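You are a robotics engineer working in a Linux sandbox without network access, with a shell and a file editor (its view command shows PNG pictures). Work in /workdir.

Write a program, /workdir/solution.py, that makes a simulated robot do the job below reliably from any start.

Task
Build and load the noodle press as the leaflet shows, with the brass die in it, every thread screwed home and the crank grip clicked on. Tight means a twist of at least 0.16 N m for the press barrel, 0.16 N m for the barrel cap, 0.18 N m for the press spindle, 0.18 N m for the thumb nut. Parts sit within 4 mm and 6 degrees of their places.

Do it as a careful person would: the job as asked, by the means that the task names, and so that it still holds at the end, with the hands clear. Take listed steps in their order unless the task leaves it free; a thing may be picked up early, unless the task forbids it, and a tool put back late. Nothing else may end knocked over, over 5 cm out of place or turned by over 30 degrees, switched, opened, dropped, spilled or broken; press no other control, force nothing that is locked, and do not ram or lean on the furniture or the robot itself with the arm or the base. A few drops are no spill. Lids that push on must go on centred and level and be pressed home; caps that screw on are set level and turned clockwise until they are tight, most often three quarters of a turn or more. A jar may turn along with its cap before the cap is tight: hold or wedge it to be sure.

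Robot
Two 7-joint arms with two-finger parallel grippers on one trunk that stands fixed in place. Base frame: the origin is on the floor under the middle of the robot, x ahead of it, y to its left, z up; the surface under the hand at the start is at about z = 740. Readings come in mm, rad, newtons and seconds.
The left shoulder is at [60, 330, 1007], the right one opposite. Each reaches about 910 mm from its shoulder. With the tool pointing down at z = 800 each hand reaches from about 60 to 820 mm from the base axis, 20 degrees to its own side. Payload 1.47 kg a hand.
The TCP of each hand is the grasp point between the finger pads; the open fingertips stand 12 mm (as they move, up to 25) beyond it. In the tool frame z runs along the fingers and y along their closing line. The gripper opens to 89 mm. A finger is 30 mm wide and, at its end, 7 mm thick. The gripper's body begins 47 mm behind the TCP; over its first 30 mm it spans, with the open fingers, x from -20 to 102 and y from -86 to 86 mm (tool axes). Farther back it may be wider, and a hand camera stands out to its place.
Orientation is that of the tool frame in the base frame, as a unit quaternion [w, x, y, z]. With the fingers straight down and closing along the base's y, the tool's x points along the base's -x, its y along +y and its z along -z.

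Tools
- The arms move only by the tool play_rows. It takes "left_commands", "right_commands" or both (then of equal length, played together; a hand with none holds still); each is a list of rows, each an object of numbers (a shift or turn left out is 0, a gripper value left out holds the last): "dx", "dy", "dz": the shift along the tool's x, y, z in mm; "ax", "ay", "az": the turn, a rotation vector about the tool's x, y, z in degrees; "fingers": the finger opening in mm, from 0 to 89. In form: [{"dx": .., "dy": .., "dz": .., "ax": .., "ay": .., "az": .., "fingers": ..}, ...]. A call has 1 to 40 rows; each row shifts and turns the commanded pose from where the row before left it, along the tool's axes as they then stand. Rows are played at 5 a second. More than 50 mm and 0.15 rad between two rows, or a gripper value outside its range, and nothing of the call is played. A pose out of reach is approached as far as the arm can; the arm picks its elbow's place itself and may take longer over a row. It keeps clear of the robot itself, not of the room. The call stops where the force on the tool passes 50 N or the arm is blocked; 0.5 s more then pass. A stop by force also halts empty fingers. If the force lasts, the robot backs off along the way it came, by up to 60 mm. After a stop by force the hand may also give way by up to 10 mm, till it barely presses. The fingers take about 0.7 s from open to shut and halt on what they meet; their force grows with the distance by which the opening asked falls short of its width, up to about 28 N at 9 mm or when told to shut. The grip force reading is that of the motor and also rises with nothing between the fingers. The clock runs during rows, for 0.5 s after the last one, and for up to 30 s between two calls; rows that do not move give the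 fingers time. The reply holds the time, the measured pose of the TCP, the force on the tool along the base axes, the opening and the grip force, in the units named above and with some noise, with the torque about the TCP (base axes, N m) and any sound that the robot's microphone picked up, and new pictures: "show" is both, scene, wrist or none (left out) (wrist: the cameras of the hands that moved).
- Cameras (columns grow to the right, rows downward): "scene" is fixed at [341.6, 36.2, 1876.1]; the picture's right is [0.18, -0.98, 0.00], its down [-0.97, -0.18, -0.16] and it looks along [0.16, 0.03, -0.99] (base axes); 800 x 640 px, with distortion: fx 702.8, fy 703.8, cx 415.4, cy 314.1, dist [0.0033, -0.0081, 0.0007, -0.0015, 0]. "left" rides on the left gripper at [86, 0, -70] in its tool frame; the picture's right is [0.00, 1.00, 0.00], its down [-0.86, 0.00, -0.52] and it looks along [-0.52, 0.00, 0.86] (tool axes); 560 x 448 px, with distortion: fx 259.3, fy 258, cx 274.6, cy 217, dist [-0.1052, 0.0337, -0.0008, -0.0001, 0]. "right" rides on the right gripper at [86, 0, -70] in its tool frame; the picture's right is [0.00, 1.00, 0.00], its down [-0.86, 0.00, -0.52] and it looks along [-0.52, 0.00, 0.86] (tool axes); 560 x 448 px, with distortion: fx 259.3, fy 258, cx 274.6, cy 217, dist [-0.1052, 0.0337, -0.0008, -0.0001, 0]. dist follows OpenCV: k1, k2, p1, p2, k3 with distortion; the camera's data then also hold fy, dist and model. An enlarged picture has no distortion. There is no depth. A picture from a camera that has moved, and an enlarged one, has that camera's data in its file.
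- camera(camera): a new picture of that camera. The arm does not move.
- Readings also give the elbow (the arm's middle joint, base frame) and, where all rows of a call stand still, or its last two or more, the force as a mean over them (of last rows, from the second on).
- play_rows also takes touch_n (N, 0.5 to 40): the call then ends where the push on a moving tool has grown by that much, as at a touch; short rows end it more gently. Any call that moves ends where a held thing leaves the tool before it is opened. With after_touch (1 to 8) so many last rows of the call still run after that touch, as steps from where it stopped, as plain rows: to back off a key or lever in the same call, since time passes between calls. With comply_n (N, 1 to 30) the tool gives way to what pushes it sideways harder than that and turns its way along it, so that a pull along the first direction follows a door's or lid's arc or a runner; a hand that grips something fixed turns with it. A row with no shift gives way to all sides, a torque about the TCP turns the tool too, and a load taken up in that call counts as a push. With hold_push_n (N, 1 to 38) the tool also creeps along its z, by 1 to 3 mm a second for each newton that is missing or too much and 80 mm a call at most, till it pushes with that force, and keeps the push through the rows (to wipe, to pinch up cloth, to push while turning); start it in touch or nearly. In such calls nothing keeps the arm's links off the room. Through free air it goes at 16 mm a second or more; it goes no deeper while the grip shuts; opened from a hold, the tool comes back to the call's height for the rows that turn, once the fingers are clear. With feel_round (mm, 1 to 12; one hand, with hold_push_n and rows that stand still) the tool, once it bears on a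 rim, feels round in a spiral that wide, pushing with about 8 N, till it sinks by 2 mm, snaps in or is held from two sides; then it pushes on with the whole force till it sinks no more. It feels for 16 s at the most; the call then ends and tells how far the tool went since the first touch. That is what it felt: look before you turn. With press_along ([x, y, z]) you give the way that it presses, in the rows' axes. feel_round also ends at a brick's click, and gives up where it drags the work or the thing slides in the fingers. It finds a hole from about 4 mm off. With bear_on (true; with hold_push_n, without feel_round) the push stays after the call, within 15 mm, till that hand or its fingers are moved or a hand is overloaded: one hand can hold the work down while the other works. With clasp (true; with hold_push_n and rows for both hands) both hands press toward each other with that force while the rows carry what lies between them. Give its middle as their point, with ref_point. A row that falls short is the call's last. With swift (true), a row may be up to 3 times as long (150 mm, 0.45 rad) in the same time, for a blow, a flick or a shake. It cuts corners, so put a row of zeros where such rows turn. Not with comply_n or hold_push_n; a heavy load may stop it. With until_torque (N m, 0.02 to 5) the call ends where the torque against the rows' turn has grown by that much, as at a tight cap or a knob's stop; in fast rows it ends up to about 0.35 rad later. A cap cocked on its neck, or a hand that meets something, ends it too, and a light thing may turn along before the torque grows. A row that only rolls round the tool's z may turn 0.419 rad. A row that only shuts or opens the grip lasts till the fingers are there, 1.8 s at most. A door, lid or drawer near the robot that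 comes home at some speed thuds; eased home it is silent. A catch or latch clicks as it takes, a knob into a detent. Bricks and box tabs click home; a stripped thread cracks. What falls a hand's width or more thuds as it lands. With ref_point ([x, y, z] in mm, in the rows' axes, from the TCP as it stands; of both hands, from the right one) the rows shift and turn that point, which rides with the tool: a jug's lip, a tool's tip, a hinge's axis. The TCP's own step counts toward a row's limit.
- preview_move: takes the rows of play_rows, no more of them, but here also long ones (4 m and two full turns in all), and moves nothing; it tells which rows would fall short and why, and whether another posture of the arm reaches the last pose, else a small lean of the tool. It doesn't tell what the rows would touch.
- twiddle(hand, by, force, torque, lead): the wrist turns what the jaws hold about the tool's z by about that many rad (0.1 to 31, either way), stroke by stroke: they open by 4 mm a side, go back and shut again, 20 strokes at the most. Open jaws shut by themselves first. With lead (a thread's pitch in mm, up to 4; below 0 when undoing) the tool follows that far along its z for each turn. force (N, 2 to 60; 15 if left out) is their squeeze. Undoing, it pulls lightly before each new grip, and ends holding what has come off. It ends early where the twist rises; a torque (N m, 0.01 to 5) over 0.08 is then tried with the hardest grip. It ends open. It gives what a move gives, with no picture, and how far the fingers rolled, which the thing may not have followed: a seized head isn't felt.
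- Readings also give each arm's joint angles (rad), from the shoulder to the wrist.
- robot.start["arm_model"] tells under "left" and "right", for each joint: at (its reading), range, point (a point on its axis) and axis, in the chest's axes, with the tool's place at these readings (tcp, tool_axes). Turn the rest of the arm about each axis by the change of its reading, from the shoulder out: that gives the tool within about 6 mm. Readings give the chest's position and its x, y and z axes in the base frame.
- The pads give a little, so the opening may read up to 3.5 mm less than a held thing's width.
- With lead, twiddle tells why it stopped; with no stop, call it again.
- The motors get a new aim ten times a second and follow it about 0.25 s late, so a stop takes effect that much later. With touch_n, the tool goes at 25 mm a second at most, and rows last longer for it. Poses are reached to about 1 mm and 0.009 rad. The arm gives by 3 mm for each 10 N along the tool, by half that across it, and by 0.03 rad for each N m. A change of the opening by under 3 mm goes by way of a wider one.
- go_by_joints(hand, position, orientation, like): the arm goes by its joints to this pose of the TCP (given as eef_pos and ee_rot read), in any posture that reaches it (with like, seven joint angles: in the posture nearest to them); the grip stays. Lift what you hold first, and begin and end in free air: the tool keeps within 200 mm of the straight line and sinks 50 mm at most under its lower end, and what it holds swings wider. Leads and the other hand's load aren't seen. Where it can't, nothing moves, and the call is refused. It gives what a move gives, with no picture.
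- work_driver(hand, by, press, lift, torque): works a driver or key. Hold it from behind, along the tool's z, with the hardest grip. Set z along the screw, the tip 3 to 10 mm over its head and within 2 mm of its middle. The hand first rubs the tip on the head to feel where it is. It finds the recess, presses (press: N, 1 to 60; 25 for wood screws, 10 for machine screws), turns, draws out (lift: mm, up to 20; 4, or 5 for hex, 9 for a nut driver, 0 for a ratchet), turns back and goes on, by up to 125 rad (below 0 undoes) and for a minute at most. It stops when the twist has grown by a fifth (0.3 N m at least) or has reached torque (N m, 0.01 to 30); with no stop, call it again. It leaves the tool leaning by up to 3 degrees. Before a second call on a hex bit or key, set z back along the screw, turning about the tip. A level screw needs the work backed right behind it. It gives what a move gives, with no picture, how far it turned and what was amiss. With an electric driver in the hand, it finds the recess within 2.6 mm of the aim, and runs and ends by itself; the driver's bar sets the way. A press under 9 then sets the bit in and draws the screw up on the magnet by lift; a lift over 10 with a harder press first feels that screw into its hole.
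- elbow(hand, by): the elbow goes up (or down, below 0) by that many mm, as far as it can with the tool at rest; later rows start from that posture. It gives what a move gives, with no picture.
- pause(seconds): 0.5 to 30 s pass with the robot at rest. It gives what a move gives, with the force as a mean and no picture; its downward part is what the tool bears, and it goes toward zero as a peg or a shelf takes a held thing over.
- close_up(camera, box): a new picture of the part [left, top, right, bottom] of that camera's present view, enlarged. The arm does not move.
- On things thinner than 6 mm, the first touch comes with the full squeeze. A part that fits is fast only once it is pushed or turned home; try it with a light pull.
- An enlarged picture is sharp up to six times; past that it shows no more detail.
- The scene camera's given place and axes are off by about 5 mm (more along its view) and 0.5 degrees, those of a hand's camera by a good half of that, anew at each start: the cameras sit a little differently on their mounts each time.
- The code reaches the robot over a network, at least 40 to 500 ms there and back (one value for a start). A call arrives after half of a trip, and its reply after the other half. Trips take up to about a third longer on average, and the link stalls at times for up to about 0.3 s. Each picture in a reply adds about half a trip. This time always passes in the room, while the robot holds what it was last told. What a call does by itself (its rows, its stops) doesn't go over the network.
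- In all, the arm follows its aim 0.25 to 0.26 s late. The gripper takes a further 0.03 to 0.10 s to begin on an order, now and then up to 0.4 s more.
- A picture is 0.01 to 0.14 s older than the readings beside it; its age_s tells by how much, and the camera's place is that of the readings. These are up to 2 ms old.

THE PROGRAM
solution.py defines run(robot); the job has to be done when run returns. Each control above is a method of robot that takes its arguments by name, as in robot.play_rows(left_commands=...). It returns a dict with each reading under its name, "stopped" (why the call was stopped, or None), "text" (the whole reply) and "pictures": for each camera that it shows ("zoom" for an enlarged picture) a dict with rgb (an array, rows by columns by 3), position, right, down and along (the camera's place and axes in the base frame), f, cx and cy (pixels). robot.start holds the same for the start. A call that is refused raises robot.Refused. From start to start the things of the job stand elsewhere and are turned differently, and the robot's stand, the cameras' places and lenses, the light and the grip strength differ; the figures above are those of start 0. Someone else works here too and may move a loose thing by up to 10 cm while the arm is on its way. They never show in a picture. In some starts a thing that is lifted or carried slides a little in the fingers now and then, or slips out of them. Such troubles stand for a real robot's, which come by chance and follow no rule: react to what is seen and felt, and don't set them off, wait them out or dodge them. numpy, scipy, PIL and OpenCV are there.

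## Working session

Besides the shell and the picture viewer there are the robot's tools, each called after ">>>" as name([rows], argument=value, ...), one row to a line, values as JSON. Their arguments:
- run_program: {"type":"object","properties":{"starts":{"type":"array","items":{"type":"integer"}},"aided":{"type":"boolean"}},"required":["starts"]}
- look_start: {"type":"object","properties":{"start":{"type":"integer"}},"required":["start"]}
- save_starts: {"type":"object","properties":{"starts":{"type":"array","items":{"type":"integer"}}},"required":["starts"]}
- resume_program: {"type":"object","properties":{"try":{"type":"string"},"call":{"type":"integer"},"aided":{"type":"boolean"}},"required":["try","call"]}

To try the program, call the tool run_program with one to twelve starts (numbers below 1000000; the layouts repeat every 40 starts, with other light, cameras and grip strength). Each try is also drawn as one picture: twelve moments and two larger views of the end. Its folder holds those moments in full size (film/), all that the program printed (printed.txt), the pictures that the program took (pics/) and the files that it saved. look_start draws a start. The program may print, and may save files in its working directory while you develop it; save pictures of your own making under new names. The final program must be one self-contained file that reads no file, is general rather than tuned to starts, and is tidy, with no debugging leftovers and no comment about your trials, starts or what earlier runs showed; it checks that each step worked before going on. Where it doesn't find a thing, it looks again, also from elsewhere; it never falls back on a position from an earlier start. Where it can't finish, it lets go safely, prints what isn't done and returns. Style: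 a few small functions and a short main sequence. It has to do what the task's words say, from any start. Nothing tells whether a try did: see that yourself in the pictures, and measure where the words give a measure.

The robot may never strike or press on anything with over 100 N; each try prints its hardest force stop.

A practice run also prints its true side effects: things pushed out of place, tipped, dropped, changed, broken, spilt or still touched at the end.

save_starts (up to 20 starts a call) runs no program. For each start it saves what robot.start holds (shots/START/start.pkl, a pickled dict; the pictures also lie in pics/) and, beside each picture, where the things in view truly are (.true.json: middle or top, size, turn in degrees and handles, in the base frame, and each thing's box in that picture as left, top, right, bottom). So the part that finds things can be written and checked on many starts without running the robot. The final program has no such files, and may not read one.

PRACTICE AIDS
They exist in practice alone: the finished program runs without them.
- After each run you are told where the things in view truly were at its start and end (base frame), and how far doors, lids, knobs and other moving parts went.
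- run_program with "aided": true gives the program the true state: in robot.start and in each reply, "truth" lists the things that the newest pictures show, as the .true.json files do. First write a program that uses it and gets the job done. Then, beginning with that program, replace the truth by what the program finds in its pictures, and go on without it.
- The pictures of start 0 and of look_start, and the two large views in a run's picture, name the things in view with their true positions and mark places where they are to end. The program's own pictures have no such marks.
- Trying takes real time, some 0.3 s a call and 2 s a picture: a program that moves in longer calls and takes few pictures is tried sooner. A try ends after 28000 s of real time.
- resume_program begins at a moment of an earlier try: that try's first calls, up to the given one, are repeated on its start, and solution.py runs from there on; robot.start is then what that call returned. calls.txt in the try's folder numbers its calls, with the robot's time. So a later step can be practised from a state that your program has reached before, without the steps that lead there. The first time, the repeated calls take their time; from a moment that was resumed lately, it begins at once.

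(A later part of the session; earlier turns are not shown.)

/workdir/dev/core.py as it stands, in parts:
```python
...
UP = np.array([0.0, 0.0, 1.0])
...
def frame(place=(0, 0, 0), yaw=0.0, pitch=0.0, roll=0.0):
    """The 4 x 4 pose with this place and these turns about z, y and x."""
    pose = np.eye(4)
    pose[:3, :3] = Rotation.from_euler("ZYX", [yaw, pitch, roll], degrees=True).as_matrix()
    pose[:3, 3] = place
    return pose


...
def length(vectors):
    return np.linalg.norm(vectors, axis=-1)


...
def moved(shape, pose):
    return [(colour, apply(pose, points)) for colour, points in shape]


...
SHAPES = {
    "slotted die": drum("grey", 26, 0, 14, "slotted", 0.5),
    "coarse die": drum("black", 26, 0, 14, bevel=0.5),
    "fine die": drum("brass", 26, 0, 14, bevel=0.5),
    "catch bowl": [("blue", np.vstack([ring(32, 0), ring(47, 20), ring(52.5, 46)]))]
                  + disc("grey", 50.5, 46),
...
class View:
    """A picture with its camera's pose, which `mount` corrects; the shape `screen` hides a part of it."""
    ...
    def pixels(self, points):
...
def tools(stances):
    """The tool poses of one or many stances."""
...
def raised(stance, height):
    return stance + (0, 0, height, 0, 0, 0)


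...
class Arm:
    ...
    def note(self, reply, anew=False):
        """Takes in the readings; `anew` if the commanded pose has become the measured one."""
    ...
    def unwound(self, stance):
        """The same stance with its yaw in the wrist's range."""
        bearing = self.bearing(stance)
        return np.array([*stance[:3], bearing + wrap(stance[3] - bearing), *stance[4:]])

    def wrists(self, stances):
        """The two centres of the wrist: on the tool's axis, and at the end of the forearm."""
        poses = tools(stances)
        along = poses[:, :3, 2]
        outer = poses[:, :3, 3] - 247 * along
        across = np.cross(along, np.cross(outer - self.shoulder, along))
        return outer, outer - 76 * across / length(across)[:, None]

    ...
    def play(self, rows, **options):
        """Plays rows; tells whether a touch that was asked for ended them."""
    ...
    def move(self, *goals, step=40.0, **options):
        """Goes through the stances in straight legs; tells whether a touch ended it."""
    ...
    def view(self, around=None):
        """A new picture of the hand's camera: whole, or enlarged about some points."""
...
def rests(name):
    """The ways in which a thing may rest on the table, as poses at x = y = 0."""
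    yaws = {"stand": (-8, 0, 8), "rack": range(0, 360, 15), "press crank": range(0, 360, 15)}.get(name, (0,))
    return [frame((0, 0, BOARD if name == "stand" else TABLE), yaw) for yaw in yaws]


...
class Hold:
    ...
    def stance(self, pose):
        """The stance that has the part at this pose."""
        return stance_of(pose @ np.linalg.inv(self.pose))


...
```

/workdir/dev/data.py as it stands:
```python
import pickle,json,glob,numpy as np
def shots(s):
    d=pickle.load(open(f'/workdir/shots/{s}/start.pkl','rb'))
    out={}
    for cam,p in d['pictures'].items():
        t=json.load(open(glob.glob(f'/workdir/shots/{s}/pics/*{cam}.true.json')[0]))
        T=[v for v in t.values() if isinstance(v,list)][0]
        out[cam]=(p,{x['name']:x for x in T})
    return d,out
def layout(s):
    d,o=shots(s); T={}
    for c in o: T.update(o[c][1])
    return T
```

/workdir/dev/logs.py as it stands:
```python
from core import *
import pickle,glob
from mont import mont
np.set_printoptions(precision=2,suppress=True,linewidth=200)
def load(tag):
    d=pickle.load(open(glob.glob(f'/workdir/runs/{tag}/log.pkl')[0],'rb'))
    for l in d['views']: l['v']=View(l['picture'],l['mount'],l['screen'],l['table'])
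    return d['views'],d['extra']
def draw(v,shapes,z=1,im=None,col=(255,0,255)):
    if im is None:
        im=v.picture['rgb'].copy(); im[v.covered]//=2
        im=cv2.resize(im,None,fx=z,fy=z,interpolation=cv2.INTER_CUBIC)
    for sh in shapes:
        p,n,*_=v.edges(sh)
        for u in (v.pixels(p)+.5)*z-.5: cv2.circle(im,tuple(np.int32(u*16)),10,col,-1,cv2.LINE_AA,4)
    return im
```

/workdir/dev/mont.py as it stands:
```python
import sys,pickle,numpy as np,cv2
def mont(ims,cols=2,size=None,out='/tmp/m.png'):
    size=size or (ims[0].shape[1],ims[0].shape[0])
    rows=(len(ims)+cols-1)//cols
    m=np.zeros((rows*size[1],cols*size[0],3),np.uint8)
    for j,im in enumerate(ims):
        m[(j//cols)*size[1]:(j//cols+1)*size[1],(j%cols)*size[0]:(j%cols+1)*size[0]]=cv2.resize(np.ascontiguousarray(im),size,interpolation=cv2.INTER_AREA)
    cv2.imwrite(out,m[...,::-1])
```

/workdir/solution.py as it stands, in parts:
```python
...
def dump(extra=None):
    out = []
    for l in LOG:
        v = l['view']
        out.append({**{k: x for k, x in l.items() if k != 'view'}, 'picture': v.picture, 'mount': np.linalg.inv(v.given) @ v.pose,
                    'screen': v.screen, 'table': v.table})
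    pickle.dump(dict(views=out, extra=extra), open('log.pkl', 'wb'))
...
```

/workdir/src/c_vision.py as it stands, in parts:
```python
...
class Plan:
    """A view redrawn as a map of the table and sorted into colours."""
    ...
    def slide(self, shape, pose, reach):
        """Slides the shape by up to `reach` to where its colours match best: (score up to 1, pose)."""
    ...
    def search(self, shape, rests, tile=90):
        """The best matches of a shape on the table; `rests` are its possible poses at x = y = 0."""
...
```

```bash
cd /workdir/dev; cat > t_wall.py <<'E'
from core import *
from data import *
from mont import mont
ims=[]
for s in (0,1,2,3,4,5,6,7,9,11,13,18):
    d,o=shots(s); T=layout(s)
    v=View(o['scene'][0])
    xs,ys=np.meshgrid(np.arange(1200,-200,-5.),np.arange(1100,-1100,-5.),indexing='ij')
    w=np.float32(v.pixels(np.dstack([xs,ys,np.full_like(xs,740)])))
    im=cv2.remap(v.picture['rgb'],w,None,cv2.INTER_LINEAR)
    for y in range(-800,900,200): cv2.line(im,((1100-y)//5,0),((1100-y)//5,8 if y else 20),(255,0,0),1)
    cv2.putText(im,f"{s} {T['dough saucer']['centre'][:2] if 'dough saucer' in T else ''}",(5,270),0,.5,(255,255,0),1)
    ims.append(im)
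mont(ims,3)
E
python t_wall.py
```

```text
(no output)
```

View /tmp/m.png

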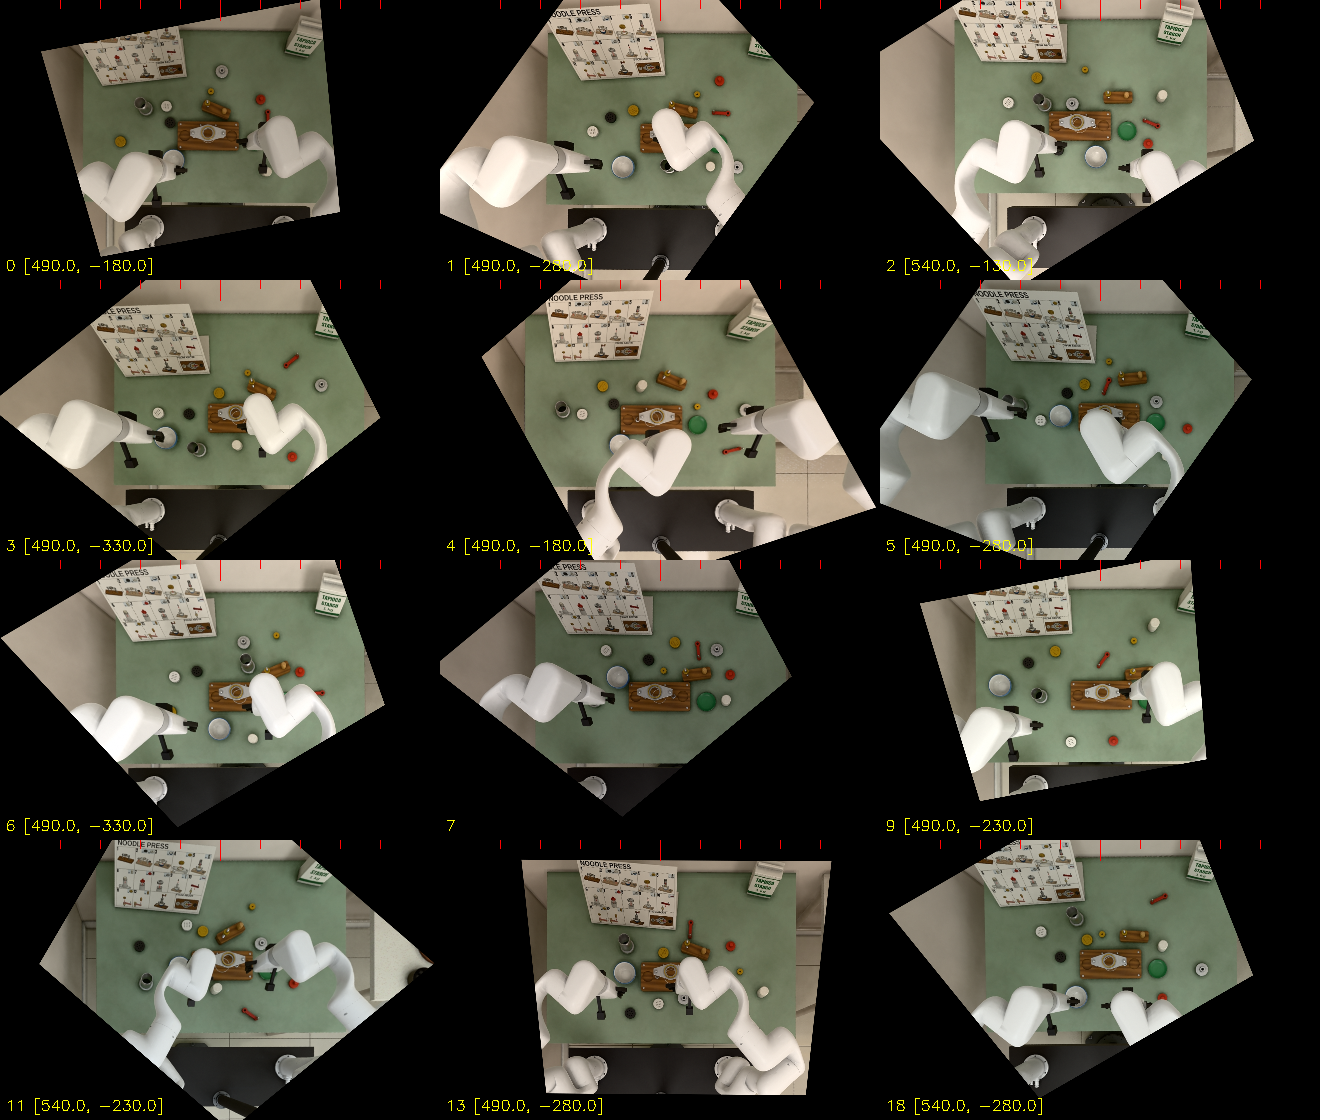

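```bash
cd /workdir; cat > /tmp/p9.py <<'E'
import pickle
def run(robot):
    out = {}
    for side in ('left', 'right'):
        arm = Arm(robot, side)
        try:
            arm.move(raised(arm.stance, 1200 - arm.stance[2]), arm.unwound(np.array([230, 470 * arm.sign, 1200, -45 * arm.sign, 0, 0.])))
        except Trouble as t: print(t)
        arm.play([{}])
        out[side] = arm.view().picture; out[side + 'e'] = arm.elbow
    out['scene'] = robot.camera(camera='scene')['pictures']['scene']
    pickle.dump(out, open('w.pkl', 'wb'))
E
cat dev/core.py /tmp/p9.py > solution.py
```

```text
(no output)
```

>>> run_program(starts=[3,6,46,1,13,11], aided=true)

```text
start 3: the program ran to its end; ended at 14 s after 7 calls; force stops 0; side effects: none; picture: runs/023_start3/film.png
truly, at the start (base frame, mm): catch bowl middle [413.0, 246.0, 763.0], turned 161.0 degrees; fine die middle [640.0, -2.0, 747.0], turned -60.0 degrees; slotted die middle [542.0, 298.0, 747.0], turned 37.0 degrees; coarse die middle [537.0, 147.0, 747.0], turned -52.0 degrees; rice dough middle [379.0, -95.0, 769.0], turned -126.0 degrees; press piston middle [324.0, -363.0, 755.0], turned 97.0 degrees; press crank middle [801.0, -360.0, 759.0], turned -50.0 degrees; press barrel middle [358.0, 94.0, 792.0], turned -3.0 degrees; barrel cap middle [678.0, -507.0, 754.0], turned 107.0 degrees; press spindle middle [667.0, -172.0, 799.0], turned -111.0 degrees; thumb nut middle [740.0, -144.0, 747.0], turned 171.0 degrees; crank grip middle [636.0, -251.0, 791.0], turned -111.0 degrees; dough saucer middle [490.0, -330.0, 747.0], turned -90.0 degrees; spindle rack middle [651.0, -214.0, 761.0], turned -111.0 degrees
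truly, at the end (base frame, mm): catch bowl middle [413.0, 246.0, 763.0], turned 161.0 degrees; fine die middle [640.0, -2.0, 747.0], turned -60.0 degrees; slotted die middle [542.0, 298.0, 747.0], turned 37.0 degrees; coarse die middle [537.0, 147.0, 747.0], turned -52.0 degrees; rice dough middle [379.0, -95.0, 769.0], turned -126.0 degrees; press piston middle [324.0, -363.0, 755.0], turned 97.0 degrees; press crank middle [801.0, -360.0, 759.0], turned -50.0 degrees; press barrel middle [358.0, 94.0, 792.0], turned -3.0 degrees; barrel cap middle [678.0, -507.0, 754.0], turned 107.0 degrees; press spindle middle [667.0, -172.0, 799.0], turned -111.0 degrees; thumb nut middle [740.0, -144.0, 747.0], turned 171.0 degrees; crank grip middle [636.0, -251.0, 791.0], turned -111.0 degrees

start 6: the program ran to its end; ended at 13 s after 7 calls; force stops 0; side effects: none; picture: runs/023_start6/film.png
truly, at the start (base frame, mm): catch bowl middle [353.0, -5.0, 763.0], turned -77.0 degrees; fine die middle [443.0, 244.0, 747.0], turned 149.0 degrees; slotted die middle [617.0, 225.0, 747.0], turned 73.0 degrees; coarse die middle [645.0, 114.0, 747.0], turned -126.0 degrees; rice dough middle [306.0, -166.0, 769.0], turned 113.0 degrees; press piston middle [638.0, -400.0, 755.0], turned -3.0 degrees; press crank middle [532.0, -476.0, 759.0], turned 92.0 degrees; press barrel middle [665.0, -143.0, 792.0], turned -14.0 degrees; barrel cap middle [785.0, -121.0, 754.0], turned -104.0 degrees; press spindle middle [620.0, -240.0, 799.0], turned -66.0 degrees; thumb nut middle [819.0, -284.0, 747.0], turned 18.0 degrees; crank grip middle [655.0, -318.0, 791.0], turned -66.0 degrees; dough saucer middle [490.0, -330.0, 747.0], turned -90.0 degrees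; spindle rack middle [638.0, -281.0, 761.0], turned -66.0 degrees
truly, at the end (base frame, mm): catch bowl middle [353.0, -5.0, 763.0], turned -77.0 degrees; fine die middle [443.0, 244.0, 747.0], turned 149.0 degrees; slotted die middle [617.0, 225.0, 747.0], turned 73.0 degrees; coarse die middle [645.0, 114.0, 747.0], turned -126.0 degrees; rice dough middle [306.0, -166.0, 769.0], turned 113.0 degrees; press piston middle [638.0, -400.0, 755.0], turned -3.0 degrees; press crank middle [532.0, -476.0, 759.0], turned 92.0 degrees; press barrel middle [665.0, -143.0, 792.0], turned -14.0 degrees; barrel cap middle [785.0, -121.0, 754.0], turned -104.0 degrees; press spindle middle [620.0, -240.0, 799.0], turned -66.0 degrees; thumb nut middle [819.0, -284.0, 747.0], turned 18.0 degrees; crank grip middle [655.0, -318.0, 791.0], turned -66.0 degrees

start 46: the program ran to its end; ended at 15 s after 7 calls; force stops 0; side effects: none; picture: runs/023_start46/film.png
truly, at the start (base frame, mm): catch bowl middle [353.0, -5.0, 763.0], turned -77.0 degrees; fine die middle [443.0, 244.0, 747.0], turned 149.0 degrees; slotted die middle [617.0, 225.0, 747.0], turned 73.0 degrees; coarse die middle [645.0, 114.0, 747.0], turned -126.0 degrees; rice dough middle [306.0, -166.0, 769.0], turned 113.0 degrees; press piston middle [638.0, -400.0, 755.0], turned -3.0 degrees; press crank middle [532.0, -476.0, 759.0], turned 92.0 degrees; press barrel middle [665.0, -143.0, 792.0], turned -14.0 degrees; barrel cap middle [785.0, -121.0, 754.0], turned -104.0 degrees; press spindle middle [620.0, -240.0, 799.0], turned -66.0 degrees; thumb nut middle [819.0, -284.0, 747.0], turned 18.0 degrees; crank grip middle [655.0, -318.0, 791.0], turned -66.0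 degrees; dough saucer middle [490.0, -330.0, 747.0], turned -90.0 degrees; spindle rack middle [638.0, -281.0, 761.0], turned -66.0 degrees
truly, at the end (base frame, mm): catch bowl middle [353.0, -5.0, 763.0], turned -77.0 degrees; fine die middle [443.0, 244.0, 747.0], turned 149.0 degrees; slotted die middle [617.0, 225.0, 747.0], turned 73.0 degrees; coarse die middle [645.0, 114.0, 747.0], turned -126.0 degrees; rice dough middle [306.0, -166.0, 769.0], turned 113.0 degrees; press piston middle [638.0, -400.0, 755.0], turned -3.0 degrees; press crank middle [532.0, -476.0, 759.0], turned 92.0 degrees; press barrel middle [665.0, -143.0, 792.0], turned -14.0 degrees; barrel cap middle [785.0, -121.0, 754.0], turned -104.0 degrees; press spindle middle [620.0, -240.0, 799.0], turned -66.0 degrees; thumb nut middle [819.0, -284.0, 747.0], turned 18.0 degrees; crank grip middle [655.0, -318.0, 791.0], turned -66.0 degrees

start 1: the program ran to its end; ended at 14 s after 7 calls; force stops 0; side effects: none; picture: runs/023_start1/film.png
truly, at the start (base frame, mm): catch bowl middle [371.0, 175.0, 763.0], turned -103.0 degrees; fine die middle [653.0, 138.0, 747.0], turned -89.0 degrees; slotted die middle [549.0, 338.0, 747.0], turned -172.0 degrees; coarse die middle [619.0, 251.0, 747.0], turned 90.0 degrees; rice dough middle [377.0, -244.0, 769.0], turned 168.0 degrees; press piston middle [803.0, -287.0, 755.0], turned 12.0 degrees; press crank middle [643.0, -295.0, 759.0], turned 87.0 degrees; press barrel middle [377.0, -43.0, 792.0], turned 158.0 degrees; barrel cap middle [375.0, -374.0, 754.0], turned -113.0 degrees; press spindle middle [661.0, -65.0, 799.0], turned -101.0 degrees; thumb nut middle [733.0, -177.0, 747.0], turned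 70.0 degrees; crank grip middle [644.0, -148.0, 791.0], turned -101.0 degrees; dough saucer middle [490.0, -280.0, 747.0], turned -90.0 degrees; spindle rack middle [652.0, -109.0, 761.0], turned -101.0 degrees
truly, at the end (base frame, mm): catch bowl middle [371.0, 175.0, 763.0], turned -103.0 degrees; fine die middle [653.0, 138.0, 747.0], turned -89.0 degrees; slotted die middle [549.0, 338.0, 747.0], turned -172.0 degrees; coarse die middle [619.0, 251.0, 747.0], turned 90.0 degrees; rice dough middle [377.0, -244.0, 769.0], turned 168.0 degrees; press piston middle [803.0, -287.0, 755.0], turned 12.0 degrees; press crank middle [643.0, -295.0, 759.0], turned 87.0 degrees; press barrel middle [377.0, -43.0, 792.0], turned 158.0 degrees; barrel cap middle [375.0, -374.0, 754.0], turned -113.0 degrees; press spindle middle [661.0, -65.0, 799.0], turned -101.0 degrees; thumb nut middle [733.0, -177.0, 747.0], turned 70.0 degrees; crank grip middle [644.0, -148.0, 791.0], turned -101.0 degrees

start 13: the program ran to its end; ended at 13 s after 7 calls; force stops 0; side effects: none; picture: runs/023_start13/film.png
truly, at the start (base frame, mm): catch bowl middle [526.0, 176.0, 763.0], turned -95.0 degrees; fine die middle [635.0, -11.0, 747.0], turned 67.0 degrees; slotted die middle [382.0, 13.0, 747.0], turned -98.0 degrees; coarse die middle [334.0, 154.0, 747.0], turned -94.0 degrees; rice dough middle [438.0, -500.0, 769.0], turned -141.0 degrees; press piston middle [671.0, -346.0, 755.0], turned -60.0 degrees; press crank middle [753.0, -145.0, 759.0], turned 176.0 degrees; press barrel middle [666.0, 169.0, 792.0], turned 142.0 degrees; barrel cap middle [409.0, -113.0, 754.0], turned 139.0 degrees; press spindle middle [658.0, -128.0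, 799.0], turned -109.0 degrees; thumb nut middle [543.0, -392.0, 747.0], turned -52.0 degrees; crank grip middle [631.0, -208.0, 791.0], turned -109.0 degrees; dough saucer middle [490.0, -280.0, 747.0], turned -90.0 degrees; spindle rack middle [644.0, -170.0, 761.0], turned -109.0 degrees
truly, at the end (base frame, mm): catch bowl middle [526.0, 176.0, 763.0], turned -95.0 degrees; fine die middle [635.0, -11.0, 747.0], turned 67.0 degrees; slotted die middle [382.0, 13.0, 747.0], turned -98.0 degrees; coarse die middle [334.0, 154.0, 747.0], turned -94.0 degrees; rice dough middle [438.0, -500.0, 769.0], turned -141.0 degrees; press piston middle [671.0, -346.0, 755.0], turned -60.0 degrees; press crank middle [753.0, -145.0, 759.0], turned 176.0 degrees; press barrel middle [666.0, 169.0, 792.0], turned 142.0 degrees; barrel cap middle [409.0, -113.0, 754.0], turned 139.0 degrees; press spindle middle [658.0, -128.0, 799.0], turned -109.0 degrees; thumb nut middle [543.0, -392.0, 747.0], turned -52.0 degrees; crank grip middle [631.0, -208.0, 791.0], turned -109.0 degrees

start 11: the program ran to its end; ended at 17 s after 7 calls; force stops 0; side effects: none; picture: runs/023_start11/film.png
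truly, at the start (base frame, mm): catch bowl middle [548.0, 215.0, 763.0], turned -89.0 degrees; fine die middle [736.0, 93.0, 747.0], turned 179.0 degrees; slotted die middle [767.0, 172.0, 747.0], turned -178.0 degrees; coarse die middle [665.0, 408.0, 747.0], turned -149.0 degrees; rice dough middle [447.0, 34.0, 769.0], turned -146.0 degrees; press piston middle [477.0, -358.0, 755.0], turned 29.0 degrees; press crank middle [324.0, -141.0, 759.0], turned -126.0 degrees; press barrel middle [477.0, 376.0, 792.0], turned -98.0 degrees; barrel cap middle [673.0, -194.0, 754.0], turned 180.0 degrees; press spindle middle [702.0, -1.0, 799.0], turned -61.0 degrees; thumb nut middle [857.0, -152.0, 747.0], turned 125.0 degrees; crank grip middle [743.0, -75.0, 791.0], turned -61.0 degrees; dough saucer middle [540.0, -230.0, 747.0], turned -90.0 degrees; spindle rack middle [724.0, -40.0, 761.0], turned -61.0 degrees
truly, at the end (base frame, mm): catch bowl middle [548.0, 215.0, 763.0], turned -89.0 degrees; fine die middle [736.0, 93.0, 747.0], turned 179.0 degrees; slotted die middle [767.0, 172.0, 747.0], turned -178.0 degrees; coarse die middle [665.0, 408.0, 747.0], turned -149.0 degrees; rice dough middle [447.0, 34.0, 769.0], turned -146.0 degrees; press piston middle [477.0, -358.0, 755.0], turned 29.0 degrees; press crank middle [324.0, -141.0, 759.0], turned -126.0 degrees; press barrel middle [477.0, 376.0, 792.0], turned -98.0 degrees; barrel cap middle [673.0, -194.0, 754.0], turned 180.0 degrees; press spindle middle [702.0, -1.0, 799.0], turned -61.0 degrees; thumb nut middle [857.0, -152.0, 747.0], turned 125.0 degrees; crank grip middle [743.0, -75.0, 791.0], turned -61.0 degrees
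```

```bash
cd /workdir/dev; cat > t_wall2.py <<'E'
from core import *
from mont import mont
import pickle
ims=[]
for s in (3,6,46,1,13,11):
    o=pickle.load(open(f'/workdir/runs/023_start{s}/w.pkl','rb'))
    print(s,o['lefte'],o['righte'])
    for side,sg in (('left',1),('right',-1)):
        v=View(o[side],table=np.ones(3)); im=o[side]['rgb'].copy()
        for y in (700,800,900,1000):
            P=v.pixels(np.array([(x,sg*y,0.) for x in (-700,-500,-300,-100,100)]))
            for p in P: cv2.circle(im,tuple(np.int32(p)),2,(255,0,0),-1)
            cv2.putText(im,str(y),tuple(np.int32(P[1])),0,.4,(255,0,0),1)
        cv2.putText(im,f'{s} {side}',(5,20),0,.7,(255,255,0),2)
        ims.append(im)
mont(ims,4,(350,280))
E
python t_wall2.py
```

```text
3 [-116.3, 359.0, 1245.2] [-117.1, -421.1, 1230.7]
6 [-111.1, 341.1, 1248.0] [-118.9, -411.7, 1229.2]
46 [-103.0, 313.3, 1251.6] [-117.7, -388.5, 1236.9]
1 [-116.9, 391.7, 1239.6] [-113.1, -446.2, 1217.3]
13 [-117.9, 385.9, 1238.6] [-120.3, -378.7, 1241.2]
11 [-117.6, 363.5, 1245.6] [-106.1, -316.6, 1254.1]
```

View /tmp/m.png

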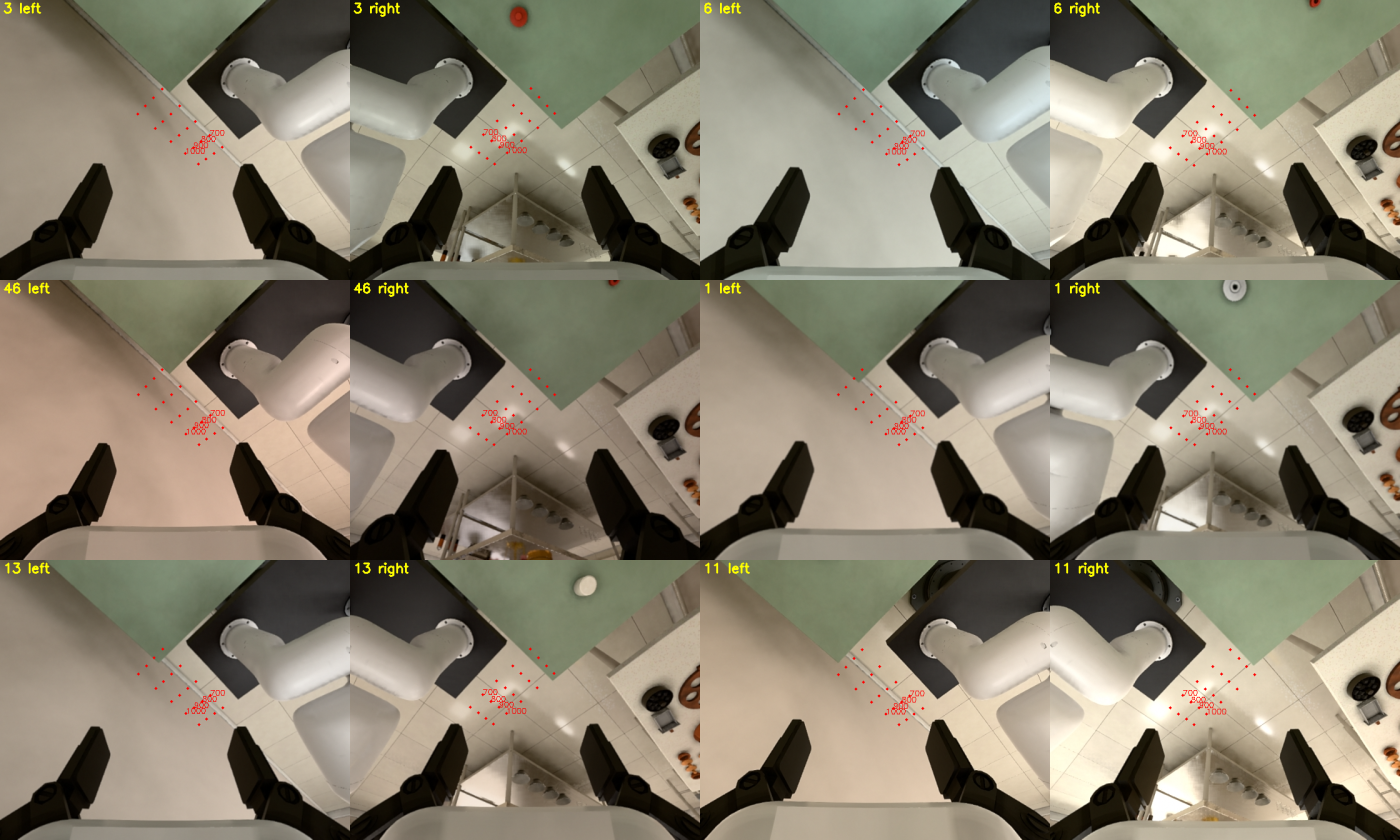

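```bash
cd /workdir; cat > /tmp/p9.py <<'E'
def run(robot):
    np.set_printoptions(precision=2, suppress=True, linewidth=200)
    f = open('out.txt', 'w')
    arm = Arm(robot, 'left'); other = Arm(robot, 'right'); other.move(other.parking)
    def show(tag):
        o, i = arm.wrists(arm.stance[None]); a = i[0] - arm.shoulder; span = length(a)
        al = np.arccos((span**2 + 297**2 - 351**2) / (2 * span * 297)); be = np.arccos(a[1] / span)
        up = np.cross(a / span, np.cross(UP, a)); up /= length(up); side = np.cross(UP, a); side /= length(side)
        e = np.array(arm.elbow) - arm.shoulder
        print(tag, arm.stance[:4].round(), 'elbow', np.round(arm.elbow), 'worst %.0f' % (330 + 297 * np.cos(al - be)), 'swivel %.0f' % np.degrees(np.arctan2(e @ side, e @ up)), np.array(arm.joints), file=f)
    park = np.array([230, 470, 1200, 30, 0, 0.])
    seq = [(300, 390, 900, 0), (300, 250, 900, 0), (400, 300, 900, 0), (300, 100, 900, 0), (560, 390, 900, 0), (565, -100, 950, 0), (300, 330, 1000, 0), (230, 470, 1200, 30), (565, -100, 950, 0), (250, 560, 1080, 100)]
    for like in ([0.2, -0.6, -0.4, 2, -0.3, 1.5, 0], [-2.5, 1.0, 2.4, 2, -0.7, 1.9, 0]):
        q = np.roll(Rotation.from_matrix(tools(park)[:3, :3]).as_quat(), 1)
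        arm.note(robot.go_by_joints(hand='left', position=park[:3].tolist(), orientation=q.tolist(), like=like), anew=True); show('start')
        for g in seq:
            goal = np.array([*g, 0, 0.])
            try:
                arm.move((arm.stance + goal) / 2); show('  half')
                arm.move(goal); show('  go  ')
                if g[:2] in ((300, 390), (300, 330)):
                    arm.play([{}] * 25); show('  wait')
            except Trouble as t: print(t, file=f); show('  fail')
    arm.move(np.array([300, 390, 900, 0, 0, 0.])); show('again')
    arm.note(robot.elbow(hand='left', by=200), anew=True); show('raised')
    arm.play([{}] * 25); show('  wait')
    arm.move(raised(arm.stance, 100)); show('  up'); arm.move(raised(arm.stance, -100)); show('  down')
E
cat dev/core.py /tmp/p9.py > solution.py
```

```text
(no output)
```

>>> run_program(starts=[2], aided=true)

```text
start 2: the program ran to its end; ended at 133 s after 53 calls; force stops 0; side effects: none; picture: runs/024_start2/film.png
truly, at the start (base frame, mm): catch bowl middle [413.0, 20.0, 763.0], turned 165.0 degrees; fine die middle [803.0, 312.0, 747.0], turned -118.0 degrees; slotted die middle [681.0, 452.0, 747.0], turned 48.0 degrees; coarse die middle [448.0, 208.0, 747.0], turned -26.0 degrees; rice dough middle [705.0, -296.0, 769.0], turned 23.0 degrees; press piston middle [478.0, -233.0, 755.0], turned 68.0 degrees; press crank middle [579.0, -249.0, 759.0], turned 67.0 degrees; press barrel middle [669.0, 273.0, 792.0], turned -137.0 degrees; barrel cap middle [673.0, 138.0, 754.0], turned 75.0 degrees; press spindle middle [702.0, -40.0, 799.0], turned -89.0 degrees; thumb nut middle [840.0, 75.0, 747.0], turned 118.0 degrees; crank grip middle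 [704.0, -125.0, 791.0], turned -89.0 degrees; dough saucer middle [540.0, -130.0, 747.0], turned -90.0 degrees
truly, at the end (base frame, mm): catch bowl middle [413.0, 20.0, 763.0], turned 165.0 degrees; fine die middle [803.0, 312.0, 747.0], turned -118.0 degrees; slotted die middle [681.0, 452.0, 747.0], turned 48.0 degrees; coarse die middle [448.0, 208.0, 747.0], turned -26.0 degrees; rice dough middle [705.0, -296.0, 769.0], turned 23.0 degrees; press piston middle [478.0, -233.0, 755.0], turned 68.0 degrees; press crank middle [579.0, -249.0, 759.0], turned 67.0 degrees; press barrel middle [669.0, 273.0, 792.0], turned -137.0 degrees; barrel cap middle [673.0, 138.0, 754.0], turned 75.0 degrees; press spindle middle [702.0, -40.0, 799.0], turned -89.0 degrees; thumb nut middle [840.0, 75.0, 747.0], turned 118.0 degrees; crank grip middle [704.0, -125.0, 791.0], turned -89.0 degrees
```

```bash
cd /workdir; cat runs/024_start2/out.txt | sed 's/  */ /g; s/\. / /g'
```

```text
start [ 230 470 1200 30.] elbow [-106 306 1255.] worst 589 swivel 22 [-0.21 -0.76 -0.22 1.96 -0.16 1.93 0.1 ]
 half [ 265 430 1050 15.] elbow [-142 314 1227.] worst 623 swivel 16 [-0.12 -0.92 -0.2 2.49 -0.16 1.55 0.01]
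 go [300 390 900 0.] elbow [-108 344 1252.] worst 626 swivel 10 [-0 -0.77 -0.25 2.86 -0.2 1.04 -0.08]
 wait [300 390 900 0.] elbow [-108 344 1252.] worst 626 swivel 10 [-0 -0.77 -0.25 2.86 -0.2 1.04 -0.08]
 half [300 320 900 0.] elbow [-111 354 1251.] worst 625 swivel 3 [ 0.13 -0.8 -0.09 2.89 -0.07 1.05 0.1 ]
 go [300 250 900 0.] elbow [ -93 367 1258.] worst 607 swivel -3 [ 0.26 -0.73 0.07 2.85 0.05 1.03 0.28]
 half [350 275 900 0.] elbow [ -42 350 1286.] worst 607 swivel 0 [ 0.19 -0.53 -0 2.73 0 0.94 0.19]
 go [400 300 900 0.] elbow [ 10 340 1300.] worst 605 swivel 1 [ 0.15 -0.35 -0.06 2.6 -0.03 0.9 0.11]
 half [350 200 900 0.] elbow [ -20 345 1293.] worst 571 swivel -4 [ 0.29 -0.45 0.13 2.67 0.07 0.93 0.36]
 go [300 100 900 0.] elbow [ -9 344 1295.] worst 503 swivel -8 [ 0.42 -0.4 0.35 2.62 0.17 0.92 0.63]
 half [430 245 900 0.] elbow [ 48 328 1305.] worst 575 swivel -1 [ 0.18 -0.21 0.04 2.47 0.01 0.89 0.21]
 go [560 390 900 0.] elbow [ 165 336 1282.] worst 581 swivel -2 [ 0.01 0.18 -0.13 2.02 0.03 0.95 -0.14]
 half [562 145 925 0.] elbow [ 178 290 1277.] worst 463 swivel 1 [ 0.3 0.26 0.07 1.85 -0.02 1.04 0.37]
 go [ 565 -100 950 0.] elbow [ 246 185 1192.] worst 234 swivel 6 [ 0.63 0.74 0.15 1.04 -0.1 1.37 0.75]
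 half [432 115 975 0.] elbow [ 71 320 1305.] worst 483 swivel -1 [ 0.42 -0.13 0.1 2.16 0.02 1.11 0.51]
 go [ 300 330 1000 0.] elbow [-122 386 1236.] worst 615 swivel 11 [ 0.26 -0.87 -0.19 2.62 -0.15 1.38 0.16]
 wait [ 300 330 1000 0.] elbow [-121 387 1237.] worst 615 swivel 11 [ 0.26 -0.87 -0.19 2.62 -0.15 1.38 0.16]
 half [ 265 400 1100 15.] elbow [-138 370 1223.] worst 609 swivel 23 [ 0.13 -0.91 -0.24 2.34 -0.19 1.71 0.21]
 go [ 230 470 1200 30.] elbow [-114 354 1249.] worst 589 swivel 34 [ 0.04 -0.8 -0.32 1.94 -0.24 1.97 0.24]
 half [ 398 185 1075 15.] elbow [ -2 339 1301.] worst 515 swivel -4 [ 0.21 -0.38 0.16 2.1 0.06 1.42 0.61]
 go [ 565 -100 950 0.] elbow [ 256 197 1187.] worst 234 swivel 15 [ 0.53 0.75 0.32 1.04 -0.22 1.38 0.81]
 half [ 408 230 1015 50.] elbow [ -7 335 1299.] worst 553 swivel -3 [ 0.15 -0.4 0.11 2.29 0.04 1.25 1.11]
 go [ 250 560 1080 100.] elbow [ -85 305 1269.] worst 626 swivel 22 [-0.31 -0.68 -0.39 2.25 -0.24 1.53 1.14]
start [ 230 470 1200 30.] elbow [-121 395 1236.] worst 589 swivel 45 [-2.89 0.85 2.76 1.94 -0.31 2 0.38]
 half [ 265 430 1050 15.] elbow [-127 499 1162.] worst 622 swivel 56 [-2.52 1.16 2.58 2.44 -0.52 1.77 0.53]
 go [300 390 900 0.] elbow [-105 520 1166.] worst 626 swivel 49 [-2.44 1.12 2.28 2.8 -0.78 1.35 0.44]
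 wait [300 390 900 0.] elbow [-105 520 1166.] worst 626 swivel 49 [-2.44 1.12 2.28 2.81 -0.78 1.35 0.44]
 half [300 320 900 0.] elbow [ -68 534 1185.] worst 625 swivel 42 [-2.28 1.06 2.38 2.84 -0.68 1.28 0.64]
 go [300 250 900 0.] elbow [ -20 523 1220.] worst 607 swivel 32 [-2.12 0.91 2.46 2.82 -0.57 1.17 0.81]
 half [350 275 900 0.] elbow [ 7 503 1238.] worst 607 swivel 34 [-2.08 0.76 2.31 2.69 -0.6 1.11 0.69]
 go [400 300 900 0.] elbow [ 36 485 1262.] worst 605 swivel 32 [-2 0.64 2.15 2.56 -0.61 1.06 0.58]
 half [350 200 900 0.] elbow [ 50 474 1270.] worst 571 swivel 26 [-1.9 0.61 2.36 2.64 -0.5 1.02 0.83]
 go [300 100 900 0.] elbow [ 79 431 1288.] worst 503 swivel 17 [-1.71 0.48 2.49 2.61 -0.35 0.95 1.05]
 half [430 245 900 0.] elbow [ 78 437 1284.] worst 575 swivel 23 [-1.84 0.43 2.11 2.46 -0.45 0.97 0.58]
 go [560 390 900 0.] elbow [ 157 443 1268.] worst 581 swivel 25 [-1.2 0.42 1.18 2 -0.46 1.02 0.2 ]
 half [562 145 925 0.] elbow [ 221 381 1251.] worst 463 swivel 29 [-0.61 0.5 1.14 1.83 -0.5 1.14 0.7 ]
 go [ 565 -100 950 0.] elbow [ 288 224 1164.] worst 234 swivel 42 [ 0.28 0.9 0.87 0.99 -0.64 1.49 0.98]
 half [432 115 975 0.] elbow [ 126 405 1285.] worst 483 swivel 23 [-1.35 0.38 2 2.16 -0.37 1.17 0.83]
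 go [ 300 330 1000 0.] elbow [ -27 578 1146.] worst 615 swivel 59 [-2.04 1.22 2.47 2.56 -0.63 1.68 0.75]
 wait [ 300 330 1000 0.] elbow [ -32 575 1147.] worst 615 swivel 58 [-2.04 1.22 2.47 2.56 -0.63 1.68 0.75]
 half [ 265 400 1100 15.] elbow [ -66 554 1154.] worst 609 swivel 69 [-2.19 1.21 2.63 2.28 -0.52 1.97 0.8 ]
 go [ 230 470 1200 30.] elbow [ -77 521 1190.] worst 589 swivel 80 [-2.29 1.07 2.68 1.88 -0.51 2.21 0.81]
 half [ 398 185 1075 15.] elbow [ 57 435 1284.] worst 515 swivel 23 [-1.91 0.49 2.5 2.09 -0.29 1.47 0.95]
 go [ 565 -100 950 0.] elbow [ 208 136 1175.] worst 234 swivel -31 [-2.11 -0.81 2.53 1.02 0.43 1.42 0.52]
 half [ 408 230 1015 50.] elbow [ 48 460 1277.] worst 553 swivel 27 [-1.96 0.56 2.42 2.28 -0.38 1.32 1.5 ]
 go [ 250 560 1080 100.] elbow [-133 474 1178.] worst 626 swivel 66 [-2.66 1.08 2.42 2.2 -0.65 1.83 1.64]
again [300 390 900 0.] elbow [ -65 588 1077.] worst 626 swivel 72 [-2.18 1.43 2.17 2.76 -0.96 1.65 0.64]
raised [301 390 901 -0.] elbow [-112 375 1246.] worst 626 swivel 17 [-2.98 0.8 2.74 2.85 -0.33 1.08 0.03]
 wait [301 390 901 -0.] elbow [-111 380 1244.] worst 626 swivel 18 [-2.98 0.81 2.73 2.85 -0.33 1.08 0.03]
 up [ 301 390 1001 -0.] elbow [-120 450 1213.] worst 623 swivel 34 [-2.68 0.97 2.65 2.59 -0.4 1.48 0.21]
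 down [301 390 901 -0.] elbow [-114 475 1198.] worst 626 swivel 38 [-2.6 1.01 2.4 2.82 -0.64 1.25 0.32]
```

```bash
cd /workdir/dev; cat > t_s.py <<'E'
from logs import *
ims=[]
for tag in ('022_start1','022_start7'):
    V,P=load(tag)
    I=[i for i,l in enumerate(V) if 'survey' in l['by']]
    print(tag,[(i,round(V[i]['t'])) for i in I])
    l=V[I[-1]]; v=l['v']; plan=Plan(v)
    print([(round(s,2),p[:2,3].round()) for s,p in plan.search(SHAPES['press barrel'],rests('press barrel'))], l['truth']['press barrel']['centre'])
    t=l['truth']['press barrel']['centre']; print('true',plan.slide(SHAPES['press barrel'],frame((t[0],t[1],740)),20))
    ims.append(draw(v,[moved(SHAPES[n],p) for n,p in P.items()]))
mont(ims,2)
E
OMP_NUM_THREADS=1 python t_s.py
```

```text
022_start1 [(2, 14), (26, 238), (27, 253), (40, 415), (41, 429), (44, 452), (45, 463), (48, 484), (49, 494), (52, 514), (53, 525)]
[(0.63, array([690., 438.])), (0.61, array([692., 319.])), (0.58, array([704., 321.])), (0.37, array([232., 600.])), (0.52, array([711., 450.])), (0.07, array([214., 287.]))] [519.0, 241.0, 792.0]
true (1.1702523746610128e-09, array([[  1.  ,   0.  ,   0.  , 502.85],
       [  0.  ,   1.  ,   0.  , 230.23],
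       [  0.  ,   0.  ,   1.  , 740.  ],
       [  0.  ,   0.  ,   0.  ,   1.  ]]))
022_start7 [(2, 13), (35, 355), (36, 369), (39, 393), (40, 406), (43, 430), (44, 443), (47, 465), (48, 477)]
[(0.62, array([703., 364.])), (0.56, array([738., 275.])), (0.51, array([743., 416.])), (0.48, array([545., 651.])), (0.48, array([545., 651.])), (0.45, array([284., 650.]))] [442.0, 288.0, 792.0]
true (0.06560521002129298, array([[  1.  ,   0.  ,   0.  , 440.66],
       [  0.  ,   1.  ,   0.  , 286.66],
       [  0.  ,   0.  ,   1.  , 740.  ],
       [  0.  ,   0.  ,   0.  ,   1.  ]]))
```

View /tmp/m.png

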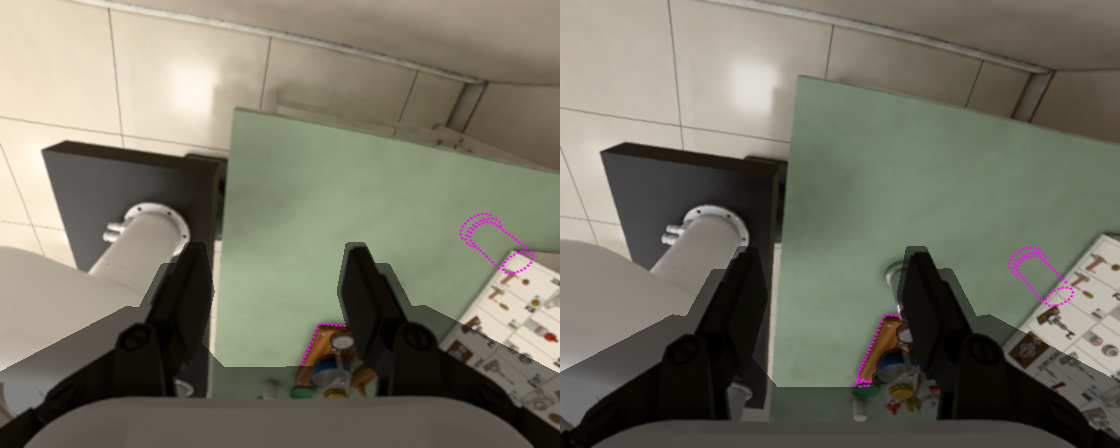

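```bash
cd /workdir/dev; cat > t_s.py <<'E'
from logs import *
ims=[]
for tag,i in (('022_start1',52),('022_start7',47)):
    V,P=load(tag)
    l=V[i]; v=l['v']; plan=Plan(v)
    print([(round(s,2),p[:2,3].round()) for s,p in plan.search(SHAPES['press barrel'],rests('press barrel'))], l['truth']['press barrel']['centre'])
    t=l['truth']['press barrel']['centre']; print('true',plan.slide(SHAPES['press barrel'],frame((t[0],t[1],740)),20)[0])
    ims.append(draw(v,[moved(SHAPES[n],p) for n,p in P.items() if n in ('press barrel','stand')]))
mont(ims,2,(700,560))
E
OMP_NUM_THREADS=1 python t_s.py
```

```text
[(0.77, array([ 367., -366.])), (0.76, array([ 366., -366.])), (0.56, array([862., -15.])), (0.54, array([926.,  -8.])), (0.53, array([795., 198.])), (0.53, array([795., 199.]))] [519.0, 241.0, 792.0]
true 0.5017381663855243
[(0.73, array([ 707., -282.])), (0.74, array([ 707., -282.])), (0.58, array([ 476., -324.])), (0.58, array([ 476., -324.])), (0.56, array([854.,  36.])), (0.56, array([854.,  37.]))] [442.0, 288.0, 792.0]
true 0.5481499215944651
```

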